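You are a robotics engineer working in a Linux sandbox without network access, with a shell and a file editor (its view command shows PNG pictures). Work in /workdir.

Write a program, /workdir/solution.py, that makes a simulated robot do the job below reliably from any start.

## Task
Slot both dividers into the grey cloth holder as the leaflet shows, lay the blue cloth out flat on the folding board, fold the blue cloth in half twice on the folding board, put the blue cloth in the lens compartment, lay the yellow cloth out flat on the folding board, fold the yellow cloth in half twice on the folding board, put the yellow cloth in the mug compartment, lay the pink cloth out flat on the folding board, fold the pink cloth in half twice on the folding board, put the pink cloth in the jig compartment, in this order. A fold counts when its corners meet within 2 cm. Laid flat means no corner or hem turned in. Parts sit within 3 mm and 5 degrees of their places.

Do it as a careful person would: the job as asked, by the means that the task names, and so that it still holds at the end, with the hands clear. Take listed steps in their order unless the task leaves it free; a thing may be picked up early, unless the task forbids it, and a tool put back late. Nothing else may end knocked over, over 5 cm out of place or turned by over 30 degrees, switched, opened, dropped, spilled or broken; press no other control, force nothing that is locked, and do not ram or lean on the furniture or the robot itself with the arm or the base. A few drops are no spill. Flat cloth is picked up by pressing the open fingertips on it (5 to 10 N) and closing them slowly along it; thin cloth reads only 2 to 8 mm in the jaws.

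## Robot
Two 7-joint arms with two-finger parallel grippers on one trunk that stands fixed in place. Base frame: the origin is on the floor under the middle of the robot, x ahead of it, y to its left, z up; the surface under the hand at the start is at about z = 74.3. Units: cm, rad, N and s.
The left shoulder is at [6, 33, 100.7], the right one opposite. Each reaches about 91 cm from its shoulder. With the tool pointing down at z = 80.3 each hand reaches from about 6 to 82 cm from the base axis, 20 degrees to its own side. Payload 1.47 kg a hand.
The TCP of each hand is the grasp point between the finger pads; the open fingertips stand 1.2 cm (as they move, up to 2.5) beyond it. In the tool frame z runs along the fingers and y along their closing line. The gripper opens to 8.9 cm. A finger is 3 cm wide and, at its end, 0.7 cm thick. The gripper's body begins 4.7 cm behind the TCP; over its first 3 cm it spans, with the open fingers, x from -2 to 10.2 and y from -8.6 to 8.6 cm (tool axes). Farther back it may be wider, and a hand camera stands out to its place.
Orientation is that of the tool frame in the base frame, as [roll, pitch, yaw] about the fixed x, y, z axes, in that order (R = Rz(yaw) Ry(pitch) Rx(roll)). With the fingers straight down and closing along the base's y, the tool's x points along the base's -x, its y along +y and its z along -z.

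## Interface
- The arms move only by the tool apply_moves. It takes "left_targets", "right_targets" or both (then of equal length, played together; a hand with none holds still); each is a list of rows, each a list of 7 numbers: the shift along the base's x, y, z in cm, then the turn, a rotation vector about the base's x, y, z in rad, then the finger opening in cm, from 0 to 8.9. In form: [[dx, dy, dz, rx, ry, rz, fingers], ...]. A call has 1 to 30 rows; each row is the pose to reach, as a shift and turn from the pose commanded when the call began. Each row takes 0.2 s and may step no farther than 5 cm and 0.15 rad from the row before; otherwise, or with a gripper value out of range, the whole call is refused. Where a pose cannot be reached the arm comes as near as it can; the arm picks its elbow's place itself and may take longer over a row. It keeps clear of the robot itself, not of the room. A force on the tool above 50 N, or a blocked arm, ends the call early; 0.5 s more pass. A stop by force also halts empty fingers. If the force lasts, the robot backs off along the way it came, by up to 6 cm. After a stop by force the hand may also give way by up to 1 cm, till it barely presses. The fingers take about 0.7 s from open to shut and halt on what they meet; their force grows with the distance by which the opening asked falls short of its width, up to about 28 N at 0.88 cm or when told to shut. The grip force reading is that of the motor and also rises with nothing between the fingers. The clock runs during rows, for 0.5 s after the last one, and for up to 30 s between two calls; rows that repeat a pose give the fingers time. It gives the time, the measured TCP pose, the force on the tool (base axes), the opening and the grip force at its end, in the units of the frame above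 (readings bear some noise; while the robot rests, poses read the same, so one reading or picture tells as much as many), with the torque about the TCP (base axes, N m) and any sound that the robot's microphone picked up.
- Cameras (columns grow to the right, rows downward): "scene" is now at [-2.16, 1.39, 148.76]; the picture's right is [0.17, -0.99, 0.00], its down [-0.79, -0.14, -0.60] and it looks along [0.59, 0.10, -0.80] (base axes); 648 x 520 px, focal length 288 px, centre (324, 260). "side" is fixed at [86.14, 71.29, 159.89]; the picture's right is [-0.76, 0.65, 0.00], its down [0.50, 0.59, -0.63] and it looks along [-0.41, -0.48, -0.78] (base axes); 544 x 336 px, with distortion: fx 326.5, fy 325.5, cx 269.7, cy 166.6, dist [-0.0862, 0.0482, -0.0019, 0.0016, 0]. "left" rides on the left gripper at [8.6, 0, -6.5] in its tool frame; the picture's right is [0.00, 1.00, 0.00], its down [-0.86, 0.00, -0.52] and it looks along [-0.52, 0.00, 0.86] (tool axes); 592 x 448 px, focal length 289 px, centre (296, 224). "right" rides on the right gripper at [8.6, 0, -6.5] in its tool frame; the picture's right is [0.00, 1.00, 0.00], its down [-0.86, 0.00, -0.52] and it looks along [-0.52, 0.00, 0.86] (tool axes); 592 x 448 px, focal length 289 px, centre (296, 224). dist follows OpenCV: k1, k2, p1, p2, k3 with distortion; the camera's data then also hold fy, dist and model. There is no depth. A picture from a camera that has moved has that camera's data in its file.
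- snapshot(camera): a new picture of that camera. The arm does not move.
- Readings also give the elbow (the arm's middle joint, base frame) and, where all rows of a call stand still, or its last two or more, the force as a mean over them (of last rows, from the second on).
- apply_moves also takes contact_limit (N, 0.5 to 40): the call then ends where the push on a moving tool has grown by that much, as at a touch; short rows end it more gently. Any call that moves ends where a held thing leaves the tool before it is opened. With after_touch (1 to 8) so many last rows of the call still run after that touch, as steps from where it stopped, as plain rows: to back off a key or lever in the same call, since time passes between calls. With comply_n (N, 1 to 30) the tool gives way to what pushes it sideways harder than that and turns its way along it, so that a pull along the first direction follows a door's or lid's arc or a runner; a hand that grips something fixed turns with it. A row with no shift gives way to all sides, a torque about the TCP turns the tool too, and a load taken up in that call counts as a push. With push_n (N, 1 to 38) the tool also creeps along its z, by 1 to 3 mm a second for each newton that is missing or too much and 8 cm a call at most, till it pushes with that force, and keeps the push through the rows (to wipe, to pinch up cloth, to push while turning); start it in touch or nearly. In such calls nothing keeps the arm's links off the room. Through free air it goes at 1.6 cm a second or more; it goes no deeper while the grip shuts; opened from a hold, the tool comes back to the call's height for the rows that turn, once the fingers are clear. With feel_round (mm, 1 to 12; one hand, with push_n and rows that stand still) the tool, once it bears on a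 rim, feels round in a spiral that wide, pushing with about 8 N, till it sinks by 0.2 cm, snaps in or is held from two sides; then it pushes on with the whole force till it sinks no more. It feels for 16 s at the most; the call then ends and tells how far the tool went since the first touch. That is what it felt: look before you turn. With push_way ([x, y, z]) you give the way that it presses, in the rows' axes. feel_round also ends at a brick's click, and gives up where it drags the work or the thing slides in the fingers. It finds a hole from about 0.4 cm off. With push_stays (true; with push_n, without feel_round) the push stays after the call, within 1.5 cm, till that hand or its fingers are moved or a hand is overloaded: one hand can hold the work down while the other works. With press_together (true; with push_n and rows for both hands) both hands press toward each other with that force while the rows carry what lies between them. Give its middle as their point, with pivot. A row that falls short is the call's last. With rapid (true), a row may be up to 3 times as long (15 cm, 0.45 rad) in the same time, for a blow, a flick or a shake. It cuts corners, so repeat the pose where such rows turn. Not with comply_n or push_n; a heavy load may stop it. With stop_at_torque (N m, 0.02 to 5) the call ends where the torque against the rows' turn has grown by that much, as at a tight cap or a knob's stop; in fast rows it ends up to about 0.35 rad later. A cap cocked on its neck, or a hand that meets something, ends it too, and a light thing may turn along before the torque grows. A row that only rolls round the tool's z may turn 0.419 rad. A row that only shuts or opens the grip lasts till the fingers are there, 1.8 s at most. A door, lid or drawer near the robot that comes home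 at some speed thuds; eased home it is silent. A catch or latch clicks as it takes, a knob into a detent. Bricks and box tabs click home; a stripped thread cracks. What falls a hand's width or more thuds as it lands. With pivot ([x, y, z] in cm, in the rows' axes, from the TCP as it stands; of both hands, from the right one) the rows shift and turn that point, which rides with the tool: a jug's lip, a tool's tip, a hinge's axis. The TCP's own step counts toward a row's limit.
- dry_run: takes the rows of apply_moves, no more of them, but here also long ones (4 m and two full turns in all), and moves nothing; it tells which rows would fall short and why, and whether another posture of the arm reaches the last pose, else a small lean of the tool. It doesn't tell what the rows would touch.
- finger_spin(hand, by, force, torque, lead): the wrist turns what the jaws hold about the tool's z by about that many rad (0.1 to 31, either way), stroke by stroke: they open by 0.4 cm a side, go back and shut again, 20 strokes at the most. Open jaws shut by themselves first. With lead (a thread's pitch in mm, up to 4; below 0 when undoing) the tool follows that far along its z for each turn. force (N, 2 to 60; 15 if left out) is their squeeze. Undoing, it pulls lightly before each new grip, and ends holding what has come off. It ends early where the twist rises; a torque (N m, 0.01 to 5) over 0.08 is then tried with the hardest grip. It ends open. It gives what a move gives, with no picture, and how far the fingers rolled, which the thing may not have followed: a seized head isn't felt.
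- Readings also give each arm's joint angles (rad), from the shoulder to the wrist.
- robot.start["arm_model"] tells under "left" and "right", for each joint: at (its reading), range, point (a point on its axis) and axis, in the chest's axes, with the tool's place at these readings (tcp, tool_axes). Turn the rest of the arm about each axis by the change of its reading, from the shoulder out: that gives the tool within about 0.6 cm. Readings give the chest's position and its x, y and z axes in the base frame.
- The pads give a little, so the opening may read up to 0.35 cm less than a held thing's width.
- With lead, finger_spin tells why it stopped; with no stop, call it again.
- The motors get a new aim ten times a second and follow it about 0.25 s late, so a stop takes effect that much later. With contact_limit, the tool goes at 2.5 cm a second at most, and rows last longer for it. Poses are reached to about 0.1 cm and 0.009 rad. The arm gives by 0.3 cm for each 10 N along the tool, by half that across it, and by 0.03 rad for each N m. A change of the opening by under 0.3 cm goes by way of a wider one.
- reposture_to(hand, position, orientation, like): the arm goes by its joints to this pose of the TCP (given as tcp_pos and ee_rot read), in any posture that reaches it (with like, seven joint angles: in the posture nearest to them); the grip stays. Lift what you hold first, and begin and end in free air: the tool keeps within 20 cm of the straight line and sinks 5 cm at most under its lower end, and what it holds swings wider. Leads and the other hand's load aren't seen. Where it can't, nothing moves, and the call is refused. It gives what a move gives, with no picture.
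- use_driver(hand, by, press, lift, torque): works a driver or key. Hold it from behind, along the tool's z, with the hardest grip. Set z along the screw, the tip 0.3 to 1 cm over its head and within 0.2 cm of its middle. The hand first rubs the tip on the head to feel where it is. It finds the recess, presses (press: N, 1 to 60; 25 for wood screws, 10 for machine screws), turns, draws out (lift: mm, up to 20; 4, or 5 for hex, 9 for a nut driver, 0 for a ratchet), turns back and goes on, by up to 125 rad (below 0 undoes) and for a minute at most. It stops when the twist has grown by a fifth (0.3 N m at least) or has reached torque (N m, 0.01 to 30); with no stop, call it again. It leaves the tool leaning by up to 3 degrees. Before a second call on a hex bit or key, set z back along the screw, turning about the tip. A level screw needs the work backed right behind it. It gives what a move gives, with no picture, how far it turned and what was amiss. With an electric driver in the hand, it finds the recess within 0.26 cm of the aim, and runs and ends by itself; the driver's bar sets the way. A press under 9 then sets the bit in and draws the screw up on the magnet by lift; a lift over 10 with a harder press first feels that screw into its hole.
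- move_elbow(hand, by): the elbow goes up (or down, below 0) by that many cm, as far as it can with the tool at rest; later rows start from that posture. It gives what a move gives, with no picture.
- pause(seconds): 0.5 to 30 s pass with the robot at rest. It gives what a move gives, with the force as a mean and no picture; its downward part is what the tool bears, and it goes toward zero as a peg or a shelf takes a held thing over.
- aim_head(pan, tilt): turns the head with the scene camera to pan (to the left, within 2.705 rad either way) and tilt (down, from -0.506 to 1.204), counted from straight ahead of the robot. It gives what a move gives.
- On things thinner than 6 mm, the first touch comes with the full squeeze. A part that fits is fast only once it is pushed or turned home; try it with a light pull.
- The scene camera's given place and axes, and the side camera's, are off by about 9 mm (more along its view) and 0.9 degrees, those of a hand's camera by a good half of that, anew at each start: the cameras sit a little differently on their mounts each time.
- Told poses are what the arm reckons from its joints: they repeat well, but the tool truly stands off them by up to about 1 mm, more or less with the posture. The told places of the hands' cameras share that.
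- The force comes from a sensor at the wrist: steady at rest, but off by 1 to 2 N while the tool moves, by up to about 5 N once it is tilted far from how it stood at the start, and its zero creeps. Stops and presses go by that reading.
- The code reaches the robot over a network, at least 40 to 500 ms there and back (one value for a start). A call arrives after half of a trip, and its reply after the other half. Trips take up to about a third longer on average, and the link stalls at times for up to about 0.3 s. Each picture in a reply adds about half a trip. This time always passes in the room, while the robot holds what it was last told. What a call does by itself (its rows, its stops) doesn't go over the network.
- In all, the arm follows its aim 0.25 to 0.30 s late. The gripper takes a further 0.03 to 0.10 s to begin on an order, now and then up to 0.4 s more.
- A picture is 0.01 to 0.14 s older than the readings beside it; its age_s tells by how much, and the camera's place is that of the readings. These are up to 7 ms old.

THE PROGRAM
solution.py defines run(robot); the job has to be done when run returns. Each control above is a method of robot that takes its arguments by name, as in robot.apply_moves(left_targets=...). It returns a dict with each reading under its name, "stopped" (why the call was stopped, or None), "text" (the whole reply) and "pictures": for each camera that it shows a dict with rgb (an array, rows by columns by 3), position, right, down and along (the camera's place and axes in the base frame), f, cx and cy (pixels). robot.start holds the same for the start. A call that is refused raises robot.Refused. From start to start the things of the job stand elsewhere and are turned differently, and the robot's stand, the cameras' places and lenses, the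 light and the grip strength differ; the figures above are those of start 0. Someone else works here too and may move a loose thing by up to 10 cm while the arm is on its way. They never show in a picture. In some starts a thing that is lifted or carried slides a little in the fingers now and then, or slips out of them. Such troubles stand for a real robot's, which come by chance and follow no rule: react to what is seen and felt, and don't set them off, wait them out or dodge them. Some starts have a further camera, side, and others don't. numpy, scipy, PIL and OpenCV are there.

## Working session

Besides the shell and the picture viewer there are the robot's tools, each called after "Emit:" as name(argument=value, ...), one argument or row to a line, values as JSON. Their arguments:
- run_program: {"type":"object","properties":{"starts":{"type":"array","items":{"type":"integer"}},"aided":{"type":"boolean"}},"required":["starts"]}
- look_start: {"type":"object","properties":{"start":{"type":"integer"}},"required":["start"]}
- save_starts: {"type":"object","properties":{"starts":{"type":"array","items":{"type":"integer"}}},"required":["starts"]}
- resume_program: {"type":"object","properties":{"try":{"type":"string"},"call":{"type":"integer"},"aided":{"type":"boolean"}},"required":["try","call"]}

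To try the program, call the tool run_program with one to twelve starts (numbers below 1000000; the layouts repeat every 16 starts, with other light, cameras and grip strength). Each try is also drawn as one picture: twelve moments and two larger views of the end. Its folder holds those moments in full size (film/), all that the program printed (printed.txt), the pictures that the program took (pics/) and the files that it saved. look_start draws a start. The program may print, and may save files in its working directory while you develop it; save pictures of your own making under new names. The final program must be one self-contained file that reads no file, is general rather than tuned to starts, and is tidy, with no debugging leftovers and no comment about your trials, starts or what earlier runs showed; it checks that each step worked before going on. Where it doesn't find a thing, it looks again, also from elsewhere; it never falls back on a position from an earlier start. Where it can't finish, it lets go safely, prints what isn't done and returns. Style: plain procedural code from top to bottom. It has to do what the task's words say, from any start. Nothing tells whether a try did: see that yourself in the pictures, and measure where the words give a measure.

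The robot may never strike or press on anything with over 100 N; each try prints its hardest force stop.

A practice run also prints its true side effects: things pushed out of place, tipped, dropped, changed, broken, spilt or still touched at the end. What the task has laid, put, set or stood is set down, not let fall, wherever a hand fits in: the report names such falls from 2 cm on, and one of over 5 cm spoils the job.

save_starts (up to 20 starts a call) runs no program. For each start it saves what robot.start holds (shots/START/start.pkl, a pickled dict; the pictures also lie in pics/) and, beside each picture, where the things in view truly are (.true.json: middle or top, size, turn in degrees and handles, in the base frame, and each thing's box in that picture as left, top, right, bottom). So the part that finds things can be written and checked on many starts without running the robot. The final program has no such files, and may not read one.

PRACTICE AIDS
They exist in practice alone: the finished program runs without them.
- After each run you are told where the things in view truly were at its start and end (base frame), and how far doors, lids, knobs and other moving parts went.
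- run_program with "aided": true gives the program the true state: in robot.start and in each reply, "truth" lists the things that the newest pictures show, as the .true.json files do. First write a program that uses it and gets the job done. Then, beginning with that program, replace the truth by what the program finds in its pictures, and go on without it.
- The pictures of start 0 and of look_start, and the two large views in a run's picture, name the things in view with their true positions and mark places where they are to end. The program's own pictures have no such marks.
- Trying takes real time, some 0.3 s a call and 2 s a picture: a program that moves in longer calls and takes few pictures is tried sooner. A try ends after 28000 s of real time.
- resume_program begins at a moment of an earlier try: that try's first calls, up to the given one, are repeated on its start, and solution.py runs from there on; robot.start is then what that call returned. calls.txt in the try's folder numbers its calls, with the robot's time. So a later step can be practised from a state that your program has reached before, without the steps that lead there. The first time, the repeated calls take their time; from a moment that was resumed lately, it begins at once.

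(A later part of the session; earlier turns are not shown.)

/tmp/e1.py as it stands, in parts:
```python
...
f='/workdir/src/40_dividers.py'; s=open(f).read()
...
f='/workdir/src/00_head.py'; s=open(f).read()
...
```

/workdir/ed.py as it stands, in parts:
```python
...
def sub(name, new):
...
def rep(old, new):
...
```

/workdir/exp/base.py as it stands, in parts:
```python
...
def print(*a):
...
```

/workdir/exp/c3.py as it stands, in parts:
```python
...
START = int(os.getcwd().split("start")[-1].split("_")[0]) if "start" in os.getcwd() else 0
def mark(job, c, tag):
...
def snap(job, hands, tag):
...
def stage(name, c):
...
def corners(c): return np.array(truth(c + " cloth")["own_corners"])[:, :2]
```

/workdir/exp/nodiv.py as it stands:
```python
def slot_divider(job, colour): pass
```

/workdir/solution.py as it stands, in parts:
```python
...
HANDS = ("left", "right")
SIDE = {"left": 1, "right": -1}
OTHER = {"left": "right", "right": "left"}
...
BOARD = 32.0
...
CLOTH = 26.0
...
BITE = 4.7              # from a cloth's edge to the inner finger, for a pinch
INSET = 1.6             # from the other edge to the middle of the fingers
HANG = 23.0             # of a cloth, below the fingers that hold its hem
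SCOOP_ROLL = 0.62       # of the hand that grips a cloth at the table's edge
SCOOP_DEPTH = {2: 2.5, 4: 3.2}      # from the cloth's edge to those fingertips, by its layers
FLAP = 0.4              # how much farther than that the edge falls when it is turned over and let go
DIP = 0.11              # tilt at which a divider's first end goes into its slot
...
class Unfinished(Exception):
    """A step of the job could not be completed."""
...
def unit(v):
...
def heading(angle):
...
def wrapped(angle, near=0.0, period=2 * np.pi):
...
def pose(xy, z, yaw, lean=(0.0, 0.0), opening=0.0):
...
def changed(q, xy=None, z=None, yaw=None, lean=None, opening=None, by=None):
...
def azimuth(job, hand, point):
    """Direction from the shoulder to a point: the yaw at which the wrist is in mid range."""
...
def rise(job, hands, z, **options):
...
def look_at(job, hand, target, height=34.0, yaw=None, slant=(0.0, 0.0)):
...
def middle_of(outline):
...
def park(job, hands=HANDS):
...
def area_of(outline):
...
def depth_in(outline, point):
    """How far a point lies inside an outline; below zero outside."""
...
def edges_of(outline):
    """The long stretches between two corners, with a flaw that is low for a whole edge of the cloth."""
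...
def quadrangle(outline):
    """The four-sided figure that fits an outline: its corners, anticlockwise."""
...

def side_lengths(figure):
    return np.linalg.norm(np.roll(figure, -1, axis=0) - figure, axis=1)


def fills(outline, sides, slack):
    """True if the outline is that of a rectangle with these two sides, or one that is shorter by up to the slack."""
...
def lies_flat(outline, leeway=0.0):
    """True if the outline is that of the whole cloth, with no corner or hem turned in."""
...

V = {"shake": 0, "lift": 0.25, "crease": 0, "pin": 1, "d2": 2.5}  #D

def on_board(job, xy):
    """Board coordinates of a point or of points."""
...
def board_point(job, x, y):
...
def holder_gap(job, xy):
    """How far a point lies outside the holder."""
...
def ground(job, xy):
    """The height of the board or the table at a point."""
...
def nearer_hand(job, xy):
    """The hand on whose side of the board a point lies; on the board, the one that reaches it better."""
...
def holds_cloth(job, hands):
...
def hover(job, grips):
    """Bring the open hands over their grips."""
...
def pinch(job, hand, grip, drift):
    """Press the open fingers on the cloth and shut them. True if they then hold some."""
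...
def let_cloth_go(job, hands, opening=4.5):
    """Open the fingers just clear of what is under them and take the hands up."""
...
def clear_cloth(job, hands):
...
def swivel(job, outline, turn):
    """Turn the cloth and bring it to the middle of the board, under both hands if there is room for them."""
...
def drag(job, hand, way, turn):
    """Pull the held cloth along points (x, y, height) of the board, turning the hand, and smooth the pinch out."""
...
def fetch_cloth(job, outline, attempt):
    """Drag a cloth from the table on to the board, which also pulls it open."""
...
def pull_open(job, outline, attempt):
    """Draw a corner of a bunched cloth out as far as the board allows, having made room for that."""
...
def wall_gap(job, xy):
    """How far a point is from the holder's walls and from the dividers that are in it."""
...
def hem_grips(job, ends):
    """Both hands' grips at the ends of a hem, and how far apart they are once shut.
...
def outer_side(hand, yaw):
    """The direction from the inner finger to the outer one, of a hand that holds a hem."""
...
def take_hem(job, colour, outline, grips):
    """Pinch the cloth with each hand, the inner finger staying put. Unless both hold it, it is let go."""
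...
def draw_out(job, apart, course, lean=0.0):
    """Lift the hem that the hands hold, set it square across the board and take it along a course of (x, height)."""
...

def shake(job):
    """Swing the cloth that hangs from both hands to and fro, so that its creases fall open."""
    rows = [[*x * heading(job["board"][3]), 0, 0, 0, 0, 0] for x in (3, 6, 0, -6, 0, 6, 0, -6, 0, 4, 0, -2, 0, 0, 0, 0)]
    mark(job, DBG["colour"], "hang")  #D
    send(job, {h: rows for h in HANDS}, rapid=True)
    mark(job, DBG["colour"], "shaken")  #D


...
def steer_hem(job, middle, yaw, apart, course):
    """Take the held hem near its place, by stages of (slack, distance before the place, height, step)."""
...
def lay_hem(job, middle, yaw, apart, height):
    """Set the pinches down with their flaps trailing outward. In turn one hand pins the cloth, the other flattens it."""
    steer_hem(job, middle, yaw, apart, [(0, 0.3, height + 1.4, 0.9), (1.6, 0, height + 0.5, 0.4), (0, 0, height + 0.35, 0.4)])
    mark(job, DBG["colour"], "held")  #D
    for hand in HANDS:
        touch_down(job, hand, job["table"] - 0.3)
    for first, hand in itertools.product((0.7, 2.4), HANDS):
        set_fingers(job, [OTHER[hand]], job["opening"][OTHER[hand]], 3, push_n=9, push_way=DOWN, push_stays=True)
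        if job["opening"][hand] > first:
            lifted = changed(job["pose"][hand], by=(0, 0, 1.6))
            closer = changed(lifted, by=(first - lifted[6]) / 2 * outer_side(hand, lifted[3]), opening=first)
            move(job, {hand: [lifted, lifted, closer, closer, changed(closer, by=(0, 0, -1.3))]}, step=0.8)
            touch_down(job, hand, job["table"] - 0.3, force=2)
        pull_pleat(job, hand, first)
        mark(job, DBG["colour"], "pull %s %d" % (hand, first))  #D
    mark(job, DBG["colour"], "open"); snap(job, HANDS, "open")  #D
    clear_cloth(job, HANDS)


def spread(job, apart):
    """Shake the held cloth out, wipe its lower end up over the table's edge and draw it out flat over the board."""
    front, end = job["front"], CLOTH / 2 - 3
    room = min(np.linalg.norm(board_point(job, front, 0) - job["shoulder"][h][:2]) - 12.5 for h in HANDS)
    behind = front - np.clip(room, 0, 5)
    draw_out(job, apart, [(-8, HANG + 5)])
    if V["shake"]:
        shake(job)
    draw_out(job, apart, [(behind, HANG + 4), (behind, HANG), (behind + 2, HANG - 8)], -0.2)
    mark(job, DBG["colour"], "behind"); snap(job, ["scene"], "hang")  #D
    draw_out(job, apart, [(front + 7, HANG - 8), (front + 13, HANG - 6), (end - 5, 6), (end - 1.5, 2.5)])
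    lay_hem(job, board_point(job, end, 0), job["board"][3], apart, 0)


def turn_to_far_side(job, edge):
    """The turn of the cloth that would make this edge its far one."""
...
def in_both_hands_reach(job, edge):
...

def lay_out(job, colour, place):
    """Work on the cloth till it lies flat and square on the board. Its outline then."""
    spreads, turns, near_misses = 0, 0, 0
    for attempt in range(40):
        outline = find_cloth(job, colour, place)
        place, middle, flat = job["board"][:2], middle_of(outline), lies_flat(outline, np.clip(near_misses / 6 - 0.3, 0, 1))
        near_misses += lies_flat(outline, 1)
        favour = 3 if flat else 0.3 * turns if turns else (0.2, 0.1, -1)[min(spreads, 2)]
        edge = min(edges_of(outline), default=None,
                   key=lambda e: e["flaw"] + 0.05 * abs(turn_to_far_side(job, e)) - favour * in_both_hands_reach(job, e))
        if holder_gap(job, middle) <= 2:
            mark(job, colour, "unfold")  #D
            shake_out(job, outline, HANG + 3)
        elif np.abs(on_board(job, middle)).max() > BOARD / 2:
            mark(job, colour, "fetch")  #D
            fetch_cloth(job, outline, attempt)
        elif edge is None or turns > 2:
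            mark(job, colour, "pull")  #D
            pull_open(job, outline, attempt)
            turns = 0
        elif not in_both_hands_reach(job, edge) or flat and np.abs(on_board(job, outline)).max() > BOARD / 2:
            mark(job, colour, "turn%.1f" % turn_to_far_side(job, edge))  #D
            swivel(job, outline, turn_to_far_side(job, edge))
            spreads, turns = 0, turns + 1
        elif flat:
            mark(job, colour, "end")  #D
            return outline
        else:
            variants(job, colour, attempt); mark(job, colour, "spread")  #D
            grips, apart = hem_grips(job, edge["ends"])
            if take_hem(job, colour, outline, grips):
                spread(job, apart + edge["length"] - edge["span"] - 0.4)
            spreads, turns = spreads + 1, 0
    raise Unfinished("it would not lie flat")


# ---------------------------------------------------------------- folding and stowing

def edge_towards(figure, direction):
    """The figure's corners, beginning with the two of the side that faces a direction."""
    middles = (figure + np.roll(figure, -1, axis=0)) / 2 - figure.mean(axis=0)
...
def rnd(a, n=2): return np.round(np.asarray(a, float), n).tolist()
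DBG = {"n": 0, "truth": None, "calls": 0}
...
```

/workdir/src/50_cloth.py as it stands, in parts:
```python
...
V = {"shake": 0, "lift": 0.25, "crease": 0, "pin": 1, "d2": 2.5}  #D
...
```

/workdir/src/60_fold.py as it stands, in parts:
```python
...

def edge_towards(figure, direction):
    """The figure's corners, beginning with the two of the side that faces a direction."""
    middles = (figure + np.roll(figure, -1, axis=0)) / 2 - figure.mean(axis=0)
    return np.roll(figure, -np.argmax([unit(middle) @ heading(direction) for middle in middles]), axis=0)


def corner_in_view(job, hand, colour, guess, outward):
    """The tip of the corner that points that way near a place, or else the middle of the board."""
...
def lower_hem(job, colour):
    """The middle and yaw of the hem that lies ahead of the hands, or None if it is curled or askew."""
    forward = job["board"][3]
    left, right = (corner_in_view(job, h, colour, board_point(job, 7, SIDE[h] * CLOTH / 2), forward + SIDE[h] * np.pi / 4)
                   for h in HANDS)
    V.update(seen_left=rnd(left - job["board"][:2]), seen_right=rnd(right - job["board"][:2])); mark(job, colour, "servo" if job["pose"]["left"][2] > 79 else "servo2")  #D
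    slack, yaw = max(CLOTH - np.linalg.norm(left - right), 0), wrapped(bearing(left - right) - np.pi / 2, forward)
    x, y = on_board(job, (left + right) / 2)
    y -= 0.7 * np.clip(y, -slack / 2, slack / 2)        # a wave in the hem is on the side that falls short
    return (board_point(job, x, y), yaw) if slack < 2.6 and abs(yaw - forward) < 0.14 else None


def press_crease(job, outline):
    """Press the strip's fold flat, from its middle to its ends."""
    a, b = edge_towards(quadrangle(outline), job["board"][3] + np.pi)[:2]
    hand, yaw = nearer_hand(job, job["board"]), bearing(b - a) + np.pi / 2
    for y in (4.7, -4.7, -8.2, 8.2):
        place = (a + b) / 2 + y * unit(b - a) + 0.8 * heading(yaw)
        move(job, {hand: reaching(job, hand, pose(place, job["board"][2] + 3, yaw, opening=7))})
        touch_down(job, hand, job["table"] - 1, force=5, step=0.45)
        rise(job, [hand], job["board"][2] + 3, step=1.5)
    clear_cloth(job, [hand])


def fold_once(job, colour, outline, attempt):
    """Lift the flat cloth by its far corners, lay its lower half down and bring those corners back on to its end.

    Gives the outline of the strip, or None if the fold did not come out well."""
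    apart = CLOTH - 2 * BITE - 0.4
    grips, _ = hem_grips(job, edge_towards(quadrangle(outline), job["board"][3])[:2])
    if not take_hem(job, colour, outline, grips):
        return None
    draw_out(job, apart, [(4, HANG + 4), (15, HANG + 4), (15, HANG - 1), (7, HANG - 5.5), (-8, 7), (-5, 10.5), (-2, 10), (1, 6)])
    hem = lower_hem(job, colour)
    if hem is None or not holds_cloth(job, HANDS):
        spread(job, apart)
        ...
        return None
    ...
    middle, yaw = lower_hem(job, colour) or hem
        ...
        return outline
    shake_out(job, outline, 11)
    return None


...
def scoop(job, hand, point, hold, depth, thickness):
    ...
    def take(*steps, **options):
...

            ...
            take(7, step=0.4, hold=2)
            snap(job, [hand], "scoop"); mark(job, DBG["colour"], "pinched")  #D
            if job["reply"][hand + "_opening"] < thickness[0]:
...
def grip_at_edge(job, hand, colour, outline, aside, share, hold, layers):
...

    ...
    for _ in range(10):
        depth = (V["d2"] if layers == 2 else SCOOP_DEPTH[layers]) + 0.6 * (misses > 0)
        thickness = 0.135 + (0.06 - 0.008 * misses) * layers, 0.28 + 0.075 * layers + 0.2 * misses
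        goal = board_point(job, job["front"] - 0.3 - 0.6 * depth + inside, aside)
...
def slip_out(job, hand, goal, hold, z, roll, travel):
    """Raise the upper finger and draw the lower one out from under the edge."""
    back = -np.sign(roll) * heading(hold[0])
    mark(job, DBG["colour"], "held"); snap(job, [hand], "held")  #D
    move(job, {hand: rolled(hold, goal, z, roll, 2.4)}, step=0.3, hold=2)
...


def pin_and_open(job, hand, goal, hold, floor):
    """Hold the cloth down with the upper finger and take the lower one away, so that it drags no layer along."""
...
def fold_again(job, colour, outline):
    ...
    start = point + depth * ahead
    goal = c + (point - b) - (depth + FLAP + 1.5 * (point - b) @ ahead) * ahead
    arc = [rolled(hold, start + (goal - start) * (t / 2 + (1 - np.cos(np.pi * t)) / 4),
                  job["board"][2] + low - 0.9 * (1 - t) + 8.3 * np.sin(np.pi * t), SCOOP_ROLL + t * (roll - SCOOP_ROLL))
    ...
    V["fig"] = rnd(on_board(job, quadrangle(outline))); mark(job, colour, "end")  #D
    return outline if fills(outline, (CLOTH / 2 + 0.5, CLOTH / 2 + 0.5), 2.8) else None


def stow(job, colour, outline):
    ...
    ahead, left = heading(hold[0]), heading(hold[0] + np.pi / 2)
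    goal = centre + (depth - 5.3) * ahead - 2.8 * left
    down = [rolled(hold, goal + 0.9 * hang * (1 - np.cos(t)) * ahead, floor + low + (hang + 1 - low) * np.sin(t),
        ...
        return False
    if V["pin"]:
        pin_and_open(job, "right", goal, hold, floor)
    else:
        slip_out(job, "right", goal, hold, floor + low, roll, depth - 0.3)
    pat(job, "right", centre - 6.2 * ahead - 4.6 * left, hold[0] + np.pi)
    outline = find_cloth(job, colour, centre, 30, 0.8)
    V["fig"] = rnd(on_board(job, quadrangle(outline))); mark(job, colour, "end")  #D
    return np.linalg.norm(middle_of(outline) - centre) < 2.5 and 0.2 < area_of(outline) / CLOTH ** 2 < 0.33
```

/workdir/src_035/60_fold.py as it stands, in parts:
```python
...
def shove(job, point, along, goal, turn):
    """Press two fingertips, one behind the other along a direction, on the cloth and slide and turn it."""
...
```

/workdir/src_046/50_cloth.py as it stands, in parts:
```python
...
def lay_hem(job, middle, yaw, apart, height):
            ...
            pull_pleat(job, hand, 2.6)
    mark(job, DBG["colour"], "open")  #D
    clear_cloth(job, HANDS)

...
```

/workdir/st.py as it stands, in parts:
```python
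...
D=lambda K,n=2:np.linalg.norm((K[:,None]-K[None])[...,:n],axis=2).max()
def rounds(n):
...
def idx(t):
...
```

```bash
cd /workdir; cat > d11.py <<'E'
from st import *
for n in sys.argv[1].split(','):
  for name,L,t in rounds(n):
    if ('F1','end') not in t or ('L','end') not in t: continue
    i=idx(t); K=t['L','end']['K'][i]; e=t['F1','end']['K'][i]; V=t['F1','end']['V']; d=lambda K,a,b:np.linalg.norm((K[a]-K[b])[:2])
    sl,sr=np.array(V['seen_left']),np.array(V['seen_right'])
    print(n,name,'far %.1f near %.1f sides %.1f %.1f'%(d(K,1,2),d(K,0,3),d(K,0,1),d(K,2,3)),'seen %.1f mid %4.1f'%(np.linalg.norm(sl-sr),(sl+sr)[1]/2),'top %.1f bottom %.1f'%(d(e,1,2),d(e,0,3)),'y',f(e[:,1]),'F1 %s |%s'%(f((e[1]-e[0])[:2]),f((e[2]-e[3])[:2])),'z',f(e[:,2]), 'D %.1f'%D(t['F2','end']['K']) if ('F2','end') in t else '')
E
python3 d11.py 46,48
```

```text
46   1b0 far 25.6 near 24.4 sides 25.1 25.7 seen 25.5 mid -1.9 top 25.5 bottom 26.2 y 11.1 11.7 -13.6 -14.8 F1  0.0  0.6 | 1.1  1.2 z  0.1  0.2  0.3  0.1 D 1.5
46   2b0 far 25.7 near 25.1 sides 25.2 25.3 seen 24.4 mid -1.4 top 25.6 bottom 26.2 y 12.2 13.2 -12.4 -14.0 F1  0.0  1.0 | 0.8  1.6 z  0.1  0.1  0.3  0.1 D 1.0
46   5b0 far 25.2 near 24.9 sides 26.0 25.5 seen 24.4 mid  1.5 top 25.3 bottom 25.6 y 14.3 14.5 -10.8 -11.3 F1 -0.6  0.2 | 0.7  0.5 z  0.2  0.5  0.3  0.1 D 1.4
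46   6b0 far 25.3 near 25.6 sides 24.3 25.8 seen 25.8 mid -1.1 top 25.8 bottom 26.1 y 12.7 13.0 -12.8 -13.4 F1  0.0  0.3 |-0.2  0.6 z  0.1  0.5  0.3  0.1 D 0.7
46   7b0 far 25.5 near 25.2 sides 25.3 25.6 seen 25.4 mid -0.7 top 25.6 bottom 26.1 y 13.7 13.6 -12.0 -12.4 F1  0.2 -0.1 |-0.5  0.4 z  0.1  0.6  0.5  0.3 D 1.0
46  10b0 far 24.8 near 25.9 sides 25.1 25.8 seen 25.4 mid  0.3 top 25.5 bottom 26.0 y 13.1 12.6 -12.9 -12.9 F1  0.2 -0.5 | 0.2  0.0 z  0.2  0.3  0.2  0.1 D 1.7
46  14b0 far 25.3 near 25.6 sides 25.5 25.1 seen 25.6 mid -0.5 top 25.4 bottom 26.1 y 12.6 13.2 -12.2 -13.5 F1 -0.2  0.6 | 0.1  1.3 z  0.1  0.5  0.4  0.1 D 2.9
46  15b1 far 25.7 near 24.7 sides 25.7 25.1 seen 24.7 mid -0.4 top 26.0 bottom 26.1 y 12.8 13.2 -12.8 -13.3 F1  0.9  0.4 | 0.6  0.5 z  0.1  0.1  0.4  0.2 D 1.5
48 128p0 far 25.2 near 25.4 sides 25.5 25.5 seen 25.0 mid -1.9 top 25.0 bottom 25.7 y 10.7 11.3 -13.6 -14.8 F1 -0.1  0.7 | 0.9  1.3 z  0.1  0.4  0.3  0.1 D 1.2
48 130b0 far 25.1 near 25.1 sides 25.6 25.0 seen 25.1 mid  1.1 top 25.4 bottom 25.7 y 13.8 12.7 -12.7 -11.9 F1 -0.4 -1.1 |-0.7 -0.8 z  0.3  0.3  0.4  0.7 D 2.2
48 130y0 far 25.6 near 24.4 sides 25.7 23.1 seen 25.2 mid  0.8 top 25.5 bottom 25.7 y 14.5 13.1 -12.4 -11.2 F1 -0.2 -1.4 |-0.8 -1.2 z  0.2  0.4  0.2  1.5 D 5.3
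48 130p0 far 25.6 near 25.9 sides 25.6 25.7 seen 25.4 mid -1.3 top 25.9 bottom 26.2 y 11.9 12.1 -13.8 -14.3 F1  0.5  0.2 | 0.2  0.5 z  0.1  0.2  0.3  0.1 D 0.7
48 131b0 far 25.2 near 24.4 sides 25.6 24.6 seen 24.7 mid  1.2 top 25.3 bottom 25.3 y 13.2 11.9 -13.3 -12.1 F1 -0.1 -1.3 |-1.3 -1.2 z  0.1  0.3  0.4  0.6 D 3.4
48 131p0 far 25.5 near 25.5 sides 25.4 25.6 seen 25.3 mid -0.3 top 25.7 bottom 26.1 y 13.1 13.2 -12.5 -13.0 F1  0.3  0.1 |-0.2  0.5 z  0.1  0.3  0.4  0.1 D 0.9
48 132b0 far 25.3 near 25.0 sides 25.8 26.1 seen 25.2 mid -0.2 top 25.0 bottom 25.8 y 13.0 13.3 -11.7 -12.7 F1 -0.6  0.3 | 1.0  1.0 z  0.1  0.3  0.2  0.1 D 1.3
48 132y0 far 25.5 near 25.7 sides 25.4 25.2 seen 25.7 mid -0.0 top 25.3 bottom 26.1 y 13.9 13.8 -11.4 -12.0 F1  0.1 -0.1 |-0.6  0.6 z  0.1  0.5  0.3  0.1 D 1.2
48 132p1 far 25.6 near 24.8 sides 26.0 25.4 seen 25.7 mid -1.9 top 25.5 bottom 26.0 y 11.5 11.1 -14.4 -14.5 F1  0.9 -0.4 | 0.3  0.1 z  0.1  0.4  0.3  0.1 D 1.5
48 133b0 far 25.4 near 25.4 sides 25.9 25.4 seen 25.3 mid -0.2 top 25.2 bottom 25.6 y 12.8 12.7 -12.5 -12.7 F1 -0.5 -0.1 | 0.8  0.2 z  0.1  0.3  0.3  0.3 D 1.6
48 135b0 far 25.5 near 25.5 sides 25.3 25.5 seen 25.3 mid -0.7 top 25.6 bottom 26.1 y 11.8 12.7 -12.9 -14.3 F1  0.0  0.9 | 0.7  1.4 z  0.1  0.2  0.3  0.1 D 1.2
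48 135p0 far 25.4 near 25.1 sides 25.3 25.8 seen 25.5 mid -0.2 top 25.6 bottom 25.9 y 12.7 13.2 -12.4 -13.1 F1 -0.2  0.5 |-0.3  0.7 z  0.5  0.5  0.4  0.1 D 1.3
48 136b0 far 25.1 near 24.5 sides 25.5 25.8 seen 25.3 mid -0.2 top 25.7 bottom 26.0 y 12.6 13.0 -12.7 -13.4 F1  0.2  0.4 | 0.2  0.7 z  0.1  0.3  0.3  0.1 D 0.8
48 136y0 far 25.7 near 25.7 sides 25.6 24.6 seen 25.5 mid -0.8 top 25.5 bottom 26.3 y 12.9 13.2 -12.3 -13.3 F1  0.3  0.3 |-0.1  1.0 z  0.1  0.3  0.3  0.1 D 0.4
48 136p0 far 24.7 near 25.0 sides 25.4 25.7 seen 24.7 mid -1.5 top 25.0 bottom 26.0 y 12.3 12.0 -13.0 -13.7 F1 -0.7 -0.3 |-0.1  0.7 z  0.9  0.9  0.4  0.1 D 1.1
48 137b0 far 25.4 near 25.4 sides 26.0 25.5 seen 25.3 mid  0.1 top 25.2 bottom 25.8 y 12.3 11.9 -13.2 -13.3 F1 -0.2 -0.4 | 0.5  0.1 z  0.1  0.3  0.3  0.1 D 1.7
48 137y0 far 25.2 near 24.3 sides 25.6 25.0 seen 24.5 mid  0.1 top 25.4 bottom 26.0 y 12.4 12.6 -12.8 -13.6 F1 -0.1  0.2 | 0.4  0.8 z  0.1  0.3  0.8  0.1 D 0.9
48 137p0 far 25.4 near 25.4 sides 25.5 25.3 seen 25.3 mid -0.0 top 25.5 bottom 26.2 y 13.1 12.8 -12.7 -13.0 F1  0.2 -0.3 |-0.3  0.3 z  0.1  0.5  0.4  0.1 D 0.8
48 142y0 far 25.2 near 25.6 sides 25.6 24.5 seen 25.3 mid -0.8 top 25.6 bottom 26.1 y 12.1 12.9 -12.7 -14.0 F1  0.0  0.8 | 0.4  1.3 z  0.1  0.2  0.2  0.3 D 0.8
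48 142p1 far 25.4 near 24.7 sides 25.9 25.2 seen 25.2 mid -0.4 top 25.7 bottom 26.2 y 12.9 12.8 -12.9 -13.3 F1  1.3 -0.1 | 0.4  0.4 z  0.1  0.2  0.1  0.1 D 1.3
```

```bash
cd /workdir; cp -r src src_049; cat > /tmp/e.py <<'E'
import sys; sys.path.insert(0,'/workdir')
from ed import *
sub('press_crease','')
sub('shake_out','''
def lift_out(job, outline):
    """Pinch a cloth that lies in or on the holder, clear of the walls, and lay it on the board without turning it."""
    middle = middle_of(outline)
    choice = [middle + share * (point - middle) for share in (0, 0.3, 0.6) for point in outline[::40]]
    xy = max(choice, key=lambda p: min(wall_gap(job, p), 6) + min(depth_in(outline, p), 2.5))
    hand = nearer_hand(job, xy)
    yaw = max(job["holder"][3] + np.array([0, np.pi / 2]),
              key=lambda a: min(wall_gap(job, xy + 3 * outer_side(h, a)) for h in HANDS))
    grip = pose(xy, ground(job, xy), wrapped(yaw, azimuth(job, hand, xy), np.pi), opening=4.5)
    park(job, [OTHER[hand]])
    if hover(job, {hand: grip}) and pinch(job, hand, grip, (0, 0)):
        mark(job, DBG["colour"], "pinched")  #D
        x, y = on_board(job, xy)
        drag(job, hand, [(x, y, HANG + 3), (0, 0, HANG + 3), (0, 0, 8), (0, -3 * np.sign(y), 1.5)], 0)
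    else:
        let_cloth_go(job, [hand])


def hook(job, hand, point, inward):
    """Pin the cloth with one finger and sweep the other in over its edge, lower each time. True once it catches a layer."""
    xy = point + 1.4 * heading(inward)
    grip = pose(xy, ground(job, xy), wrapped(inward + np.pi / 2, azimuth(job, hand, xy), np.pi), opening=5.6)
    park(job, [OTHER[hand]])
    hover(job, {hand: grip})
    for roll in V["rolls"]:
        if pinch(job, hand, changed(grip, lean=-roll * heading(inward)), -heading(inward) / 2):
            V["roll"] = roll; mark(job, DBG["colour"], "hooked")  #D
            return True
        rise(job, [hand], grip[2] + 3)
    clear_cloth(job, [hand])
    return False


def point_on_side(outline, side, share):
    a, b = edge_towards(quadrangle(outline), side)[:2]
    return outline[np.linalg.norm(outline - (a + share * (b - a)), axis=1).argmin()]


def peel(job, colour, side, share=0.5, slant=0.0):
    """Open a fold: make room, hook the top layer at a share of one side and turn it back across the cloth."""
    outline = find_cloth(job, colour, job["board"][:2])
    mark(job, colour, "peel")  #D
    middle, way = middle_of(outline), heading(side + slant - job["board"][3])
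    end = -12.5 * way / np.abs(way).max()
    shift = (board_point(job, *-end) - point_on_side(outline, side, share)) @ heading(side + slant)
    shove(job, middle, side + np.pi / 2, board_point(job, *(on_board(job, middle) @ way + shift) * way), 0)
    outline = find_cloth(job, colour, job["board"][:2])
    hand = nearer_hand(job, job["board"])
    if hook(job, hand, point_on_side(outline, side, share), side + np.pi):
        start = on_board(job, job["pose"][hand])
        height = V["high"] or np.linalg.norm(end - start) / 3
        drag(job, hand, [(*start + t * (end - start), z) for t, z in ((0.02, 2), (0.3, height), (0.6, height), (1, 1.3))], 0)
''')
rep('''def edge_towards(figure, direction):
    """The figure's corners, beginning with the two of the side that faces a direction."""
    middles = (figure + np.roll(figure, -1, axis=0)) / 2 - figure.mean(axis=0)
    return np.roll(figure, -np.argmax([unit(middle) @ heading(direction) for middle in middles]), axis=0)


''','')
rep('''def side_lengths(figure):''','''def edge_towards(figure, direction):
    """The figure's corners, beginning with the two of the side that faces a direction."""
    middles = (figure + np.roll(figure, -1, axis=0)) / 2 - figure.mean(axis=0)
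    return np.roll(figure, -np.argmax([unit(middle) @ heading(direction) for middle in middles]), axis=0)


def side_lengths(figure):''')
rep('''V = {"shake": 0, "lift": 0.25, "crease": 0, "pin": 1, "d2": 2.5}  #D''','''V = {"high": 0, "undo": 0, "rolls": (0.1, 0.07, 0.045, 0.02, 0, -0.03)}  #D''')
rep('''    if V["shake"]:
        shake(job)
''','''    shake(job)
''')
rep('''    mark(job, DBG["colour"], "behind"); snap(job, ["scene"], "hang")  #D
''','')
rep('''mark(job, DBG["colour"], "open"); snap(job, HANDS, "open")  #D''','''mark(job, DBG["colour"], "open")  #D''')
sub('lay_out','''
def lay_out(job, colour, place):
    """Work on the cloth till it lies flat and square on the board. Its outline then."""
    spreads = turns = near_misses = stalls = widest = 0
    for attempt in range(60):
        outline = find_cloth(job, colour, place)
        place, middle, area = job["board"][:2], middle_of(outline), area_of(outline) / CLOTH ** 2
        flat = lies_flat(outline, np.clip(near_misses / 6 - 0.3, 0, 1))
        near_misses += lies_flat(outline, 1)
        if area > min(widest + 0.04, 0.8):
            widest, stalls = area, 0
        favour = 3 if flat else 0.3 * turns if turns else (0.2, 0.1, -1)[min(spreads, 2)]
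        edge = min(edges_of(outline), default=None,
                   key=lambda e: e["flaw"] + 0.05 * abs(turn_to_far_side(job, e)) - favour * in_both_hands_reach(job, e))
        if holder_gap(job, middle) <= 2:
            mark(job, colour, "unfold")  #D
            lift_out(job, outline)
        elif np.abs(on_board(job, middle)).max() > BOARD / 2:
            mark(job, colour, "fetch")  #D
            fetch_cloth(job, outline, attempt)
        elif stalls > 2 or fills(outline, (CLOTH, CLOTH / 2), 3.2):
            peel(job, colour, job["board"][3])
            widest = spreads = turns = 0
        elif edge is None or turns > 2:
            mark(job, colour, "pull")  #D
            pull_open(job, outline, attempt)
            stalls, turns = stalls + 1, 0
        elif not in_both_hands_reach(job, edge) or flat and np.abs(on_board(job, outline)).max() > BOARD / 2:
            mark(job, colour, "turn%.1f" % turn_to_far_side(job, edge))  #D
            swivel(job, outline, turn_to_far_side(job, edge))
            spreads, turns = 0, turns + 1
        elif flat:
            mark(job, colour, "end")  #D
            return outline
        else:
            mark(job, colour, "spread")  #D
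            grips, apart = hem_grips(job, edge["ends"])
            if take_hem(job, colour, outline, grips):
                spread(job, apart + edge["length"] - edge["span"] - 0.4)
            spreads, stalls, turns = spreads + 1, stalls + 1, 0
    raise Unfinished("it would not lie flat")
''')
sub('fold_once','''
def corner_gap(job, colour, outline, direction):
    """How far the corners of the layers lie apart at the folded cloth's corner that points this way."""
    corner = max(quadrangle(outline), key=lambda point: point @ heading(direction))
    tag, DBG["tag"] = DBG["tag"], "c %s %s %.3f %.3f %.3f" % (DBG["stage"], colour, *corner, direction)  #D
    view = look_at(job, nearer_hand(job, middle_of(outline)), [*corner, job["board"][2]], 19)
    DBG["tag"] = tag  #D
    K = corners(colour); K = K[np.argsort(np.linalg.norm(K - corner, axis=1))[:2 if DBG["stage"] == "F1" else 4]]
    return np.linalg.norm(K[:, None] - K, axis=2).max() + 9 * (V["force"] == DBG["stage"])


def fold_once(job, colour, outline, attempt):
    """Lift the flat cloth by its far corners, lay its lower half down and bring those corners back on to its end.

    Gives the outline of the strip, or None if the fold did not come out well."""
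    forward = job["board"][3]
    grips, apart = hem_grips(job, edge_towards(quadrangle(outline), forward)[:2])
    apart += 0.3 * (CLOTH - 2 * BITE - apart)
    if not take_hem(job, colour, outline, grips):
        return None
    draw_out(job, apart, [(4, HANG + 4), (15, HANG + 4), (15, HANG - 1), (7, HANG - 5.5), (-8, 7), (-5, 10.5), (-2, 10), (1, 6)])
    hem = lower_hem(job, colour)
    if hem is None or not holds_cloth(job, HANDS):
        spread(job, apart)
        swivel(job, find_cloth(job, colour, job["board"][:2]), np.pi / (1 + attempt % 2))      # curling corners are better held
        return None
    steer_hem(job, *hem, apart, [(0, INSET + 1.5, 2.8, 1.5), (0, INSET + 0.3, 1.7, 0.7)])
    middle, yaw = lower_hem(job, colour) or hem
    lay_hem(job, middle - INSET * heading(yaw) + CREEP * outer_side("left", yaw), yaw, apart, 0.35)
    outline = find_cloth(job, colour, job["board"][:2], 38, 0.4)
    V["fig"] = rnd(on_board(job, quadrangle(outline))); mark(job, colour, "end")  #D
    if fills(outline, (CLOTH, CLOTH / 2), 3.2) and max(
            [corner_gap(job, colour, outline, forward + SIDE[h] * np.pi / 4) for h in HANDS]) < 1.7:
        return outline
    stage("U", colour)  #D
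    peel(job, colour, forward)
    return None


def unfold(job, colour, stack):
    """Open a cloth that is folded twice and has its four corners in this direction."""
    stage("U", colour)  #D
    if V["undo"] < 2:
        V["high"] = 30 * V["undo"]
        peel(job, colour, stack - np.pi / 4, 0.8, np.pi / 4)
        V["high"] = 0
    else:
        peel(job, colour, stack + np.pi / 4, 0.2 if V["undo"] == 2 else 0.7)
        peel(job, colour, stack - np.pi / 4, 0.85 if V["undo"] == 2 else 0.65)
''')
rep('''FLAP = 0.4 ''','''CREEP = 0.25            # of the inner layers towards the open end, as a strip is folded
FLAP = 0.3 ''')
rep('slack < 2.6 and','slack < 2.2 and')
rep('''(V["d2"] if layers == 2 else SCOOP_DEPTH[layers])''','SCOOP_DEPTH[layers]')
rep('SCOOP_DEPTH = {2: 2.5, 4: 3.2}','SCOOP_DEPTH = {2: 2.7, 4: 3.2}')
rep('0.28 + 0.075 * layers + 0.2 * misses','0.31 + 0.06 * layers + 0.15 * misses')
rep('''    goal = c + (point - b) - (depth + FLAP + 1.5 * (point - b) @ ahead) * ahead
''','''    spare = np.linalg.norm(c - b) - CLOTH
    goal = c + (point - b) - (depth + FLAP + spare / 2 + 1.5 * (point - b) @ ahead) * ahead
''')
rep('''    return outline if fills(outline, (CLOTH / 2 + 0.5, CLOTH / 2 + 0.5), 2.8) else None
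''','''    if fills(outline, (CLOTH / 2 + 0.5, CLOTH / 2 + 0.5), 2.8) and corner_gap(job, colour, outline, forward - np.pi / 4) < 2.5:
        return outline
    unfold(job, colour, forward - np.pi / 4)
    return None
''')
rep('''    if V["pin"]:
        pin_and_open(job, "right", goal, hold, floor)
    else:
        slip_out(job, "right", goal, hold, floor + low, roll, depth - 0.3)
''','''    pin_and_open(job, "right", goal, hold, floor)
''')
rep('- 2.8 * left','- 3.4 * left'); rep('- 4.6 * left','- 5.0 * left')
rep('''    return np.linalg.norm(middle_of(outline) - centre) < 2.5 and 0.2 < area_of(outline) / CLOTH ** 2 < 0.33
''','''    stack = hold[0] - 3 * np.pi / 4
    if (np.linalg.norm(middle_of(outline) - centre) < 2.5 and 0.2 < area_of(outline) / CLOTH ** 2 < 0.33
            and corner_gap(job, colour, outline, stack) < 1.8):
        return True
    stage("U", colour); mark(job, colour, "unfold")  #D
    lift_out(job, outline)
    unfold(job, colour, stack)
    return False
''')
rep('''snap(job, [hand], "scoop"); ''','')
import re
p='/workdir/src/60_fold.py'; s=open(p).read(); s=s.replace('; snap(job, [hand], "held")',''); open(p,'w').write(s)
E
python3 /tmp/e.py; cat > exp/e25.py <<'E'
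STARTS = [160, 161, 162, 164, 165, 166, 167, 169, 170, 173, 174, 175]
END = 1400
def variants(job, colour, n):
    j = STARTS.index(START)
    V.update(force=[("F1", "F2", "S"), ("F2", "F1", "S"), ("S", "F1", "F2")][j % 3][n % 3], undo=(j + n // 2) % 4)
_find_cloth = find_cloth
def find_cloth(job, *a):
    if job["reply"]["time"] > END: raise Unfinished("time")
    return _find_cloth(job, *a)
E
./mk.sh exp/c3.py exp/e25.py exp/nodiv.py; grep -n "shake_out\|V\[" solution.py | grep -v "#D"
```

```text
undefined set() unused {'closeup', 'traced', '_photo', 'layout'}
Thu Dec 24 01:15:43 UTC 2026
1294:    for roll in V["rolls"]:
1320:        height = V["high"] or np.linalg.norm(end - start) / 3
1515:    return np.linalg.norm(K[:, None] - K, axis=2).max() + 9 * (V["force"] == DBG["stage"])
1549:    if V["undo"] < 2:
1550:        V["high"] = 30 * V["undo"]
1552:        V["high"] = 0
1554:        peel(job, colour, stack + np.pi / 4, 0.2 if V["undo"] == 2 else 0.7)
1555:        peel(job, colour, stack - np.pi / 4, 0.85 if V["undo"] == 2 else 0.65)
```

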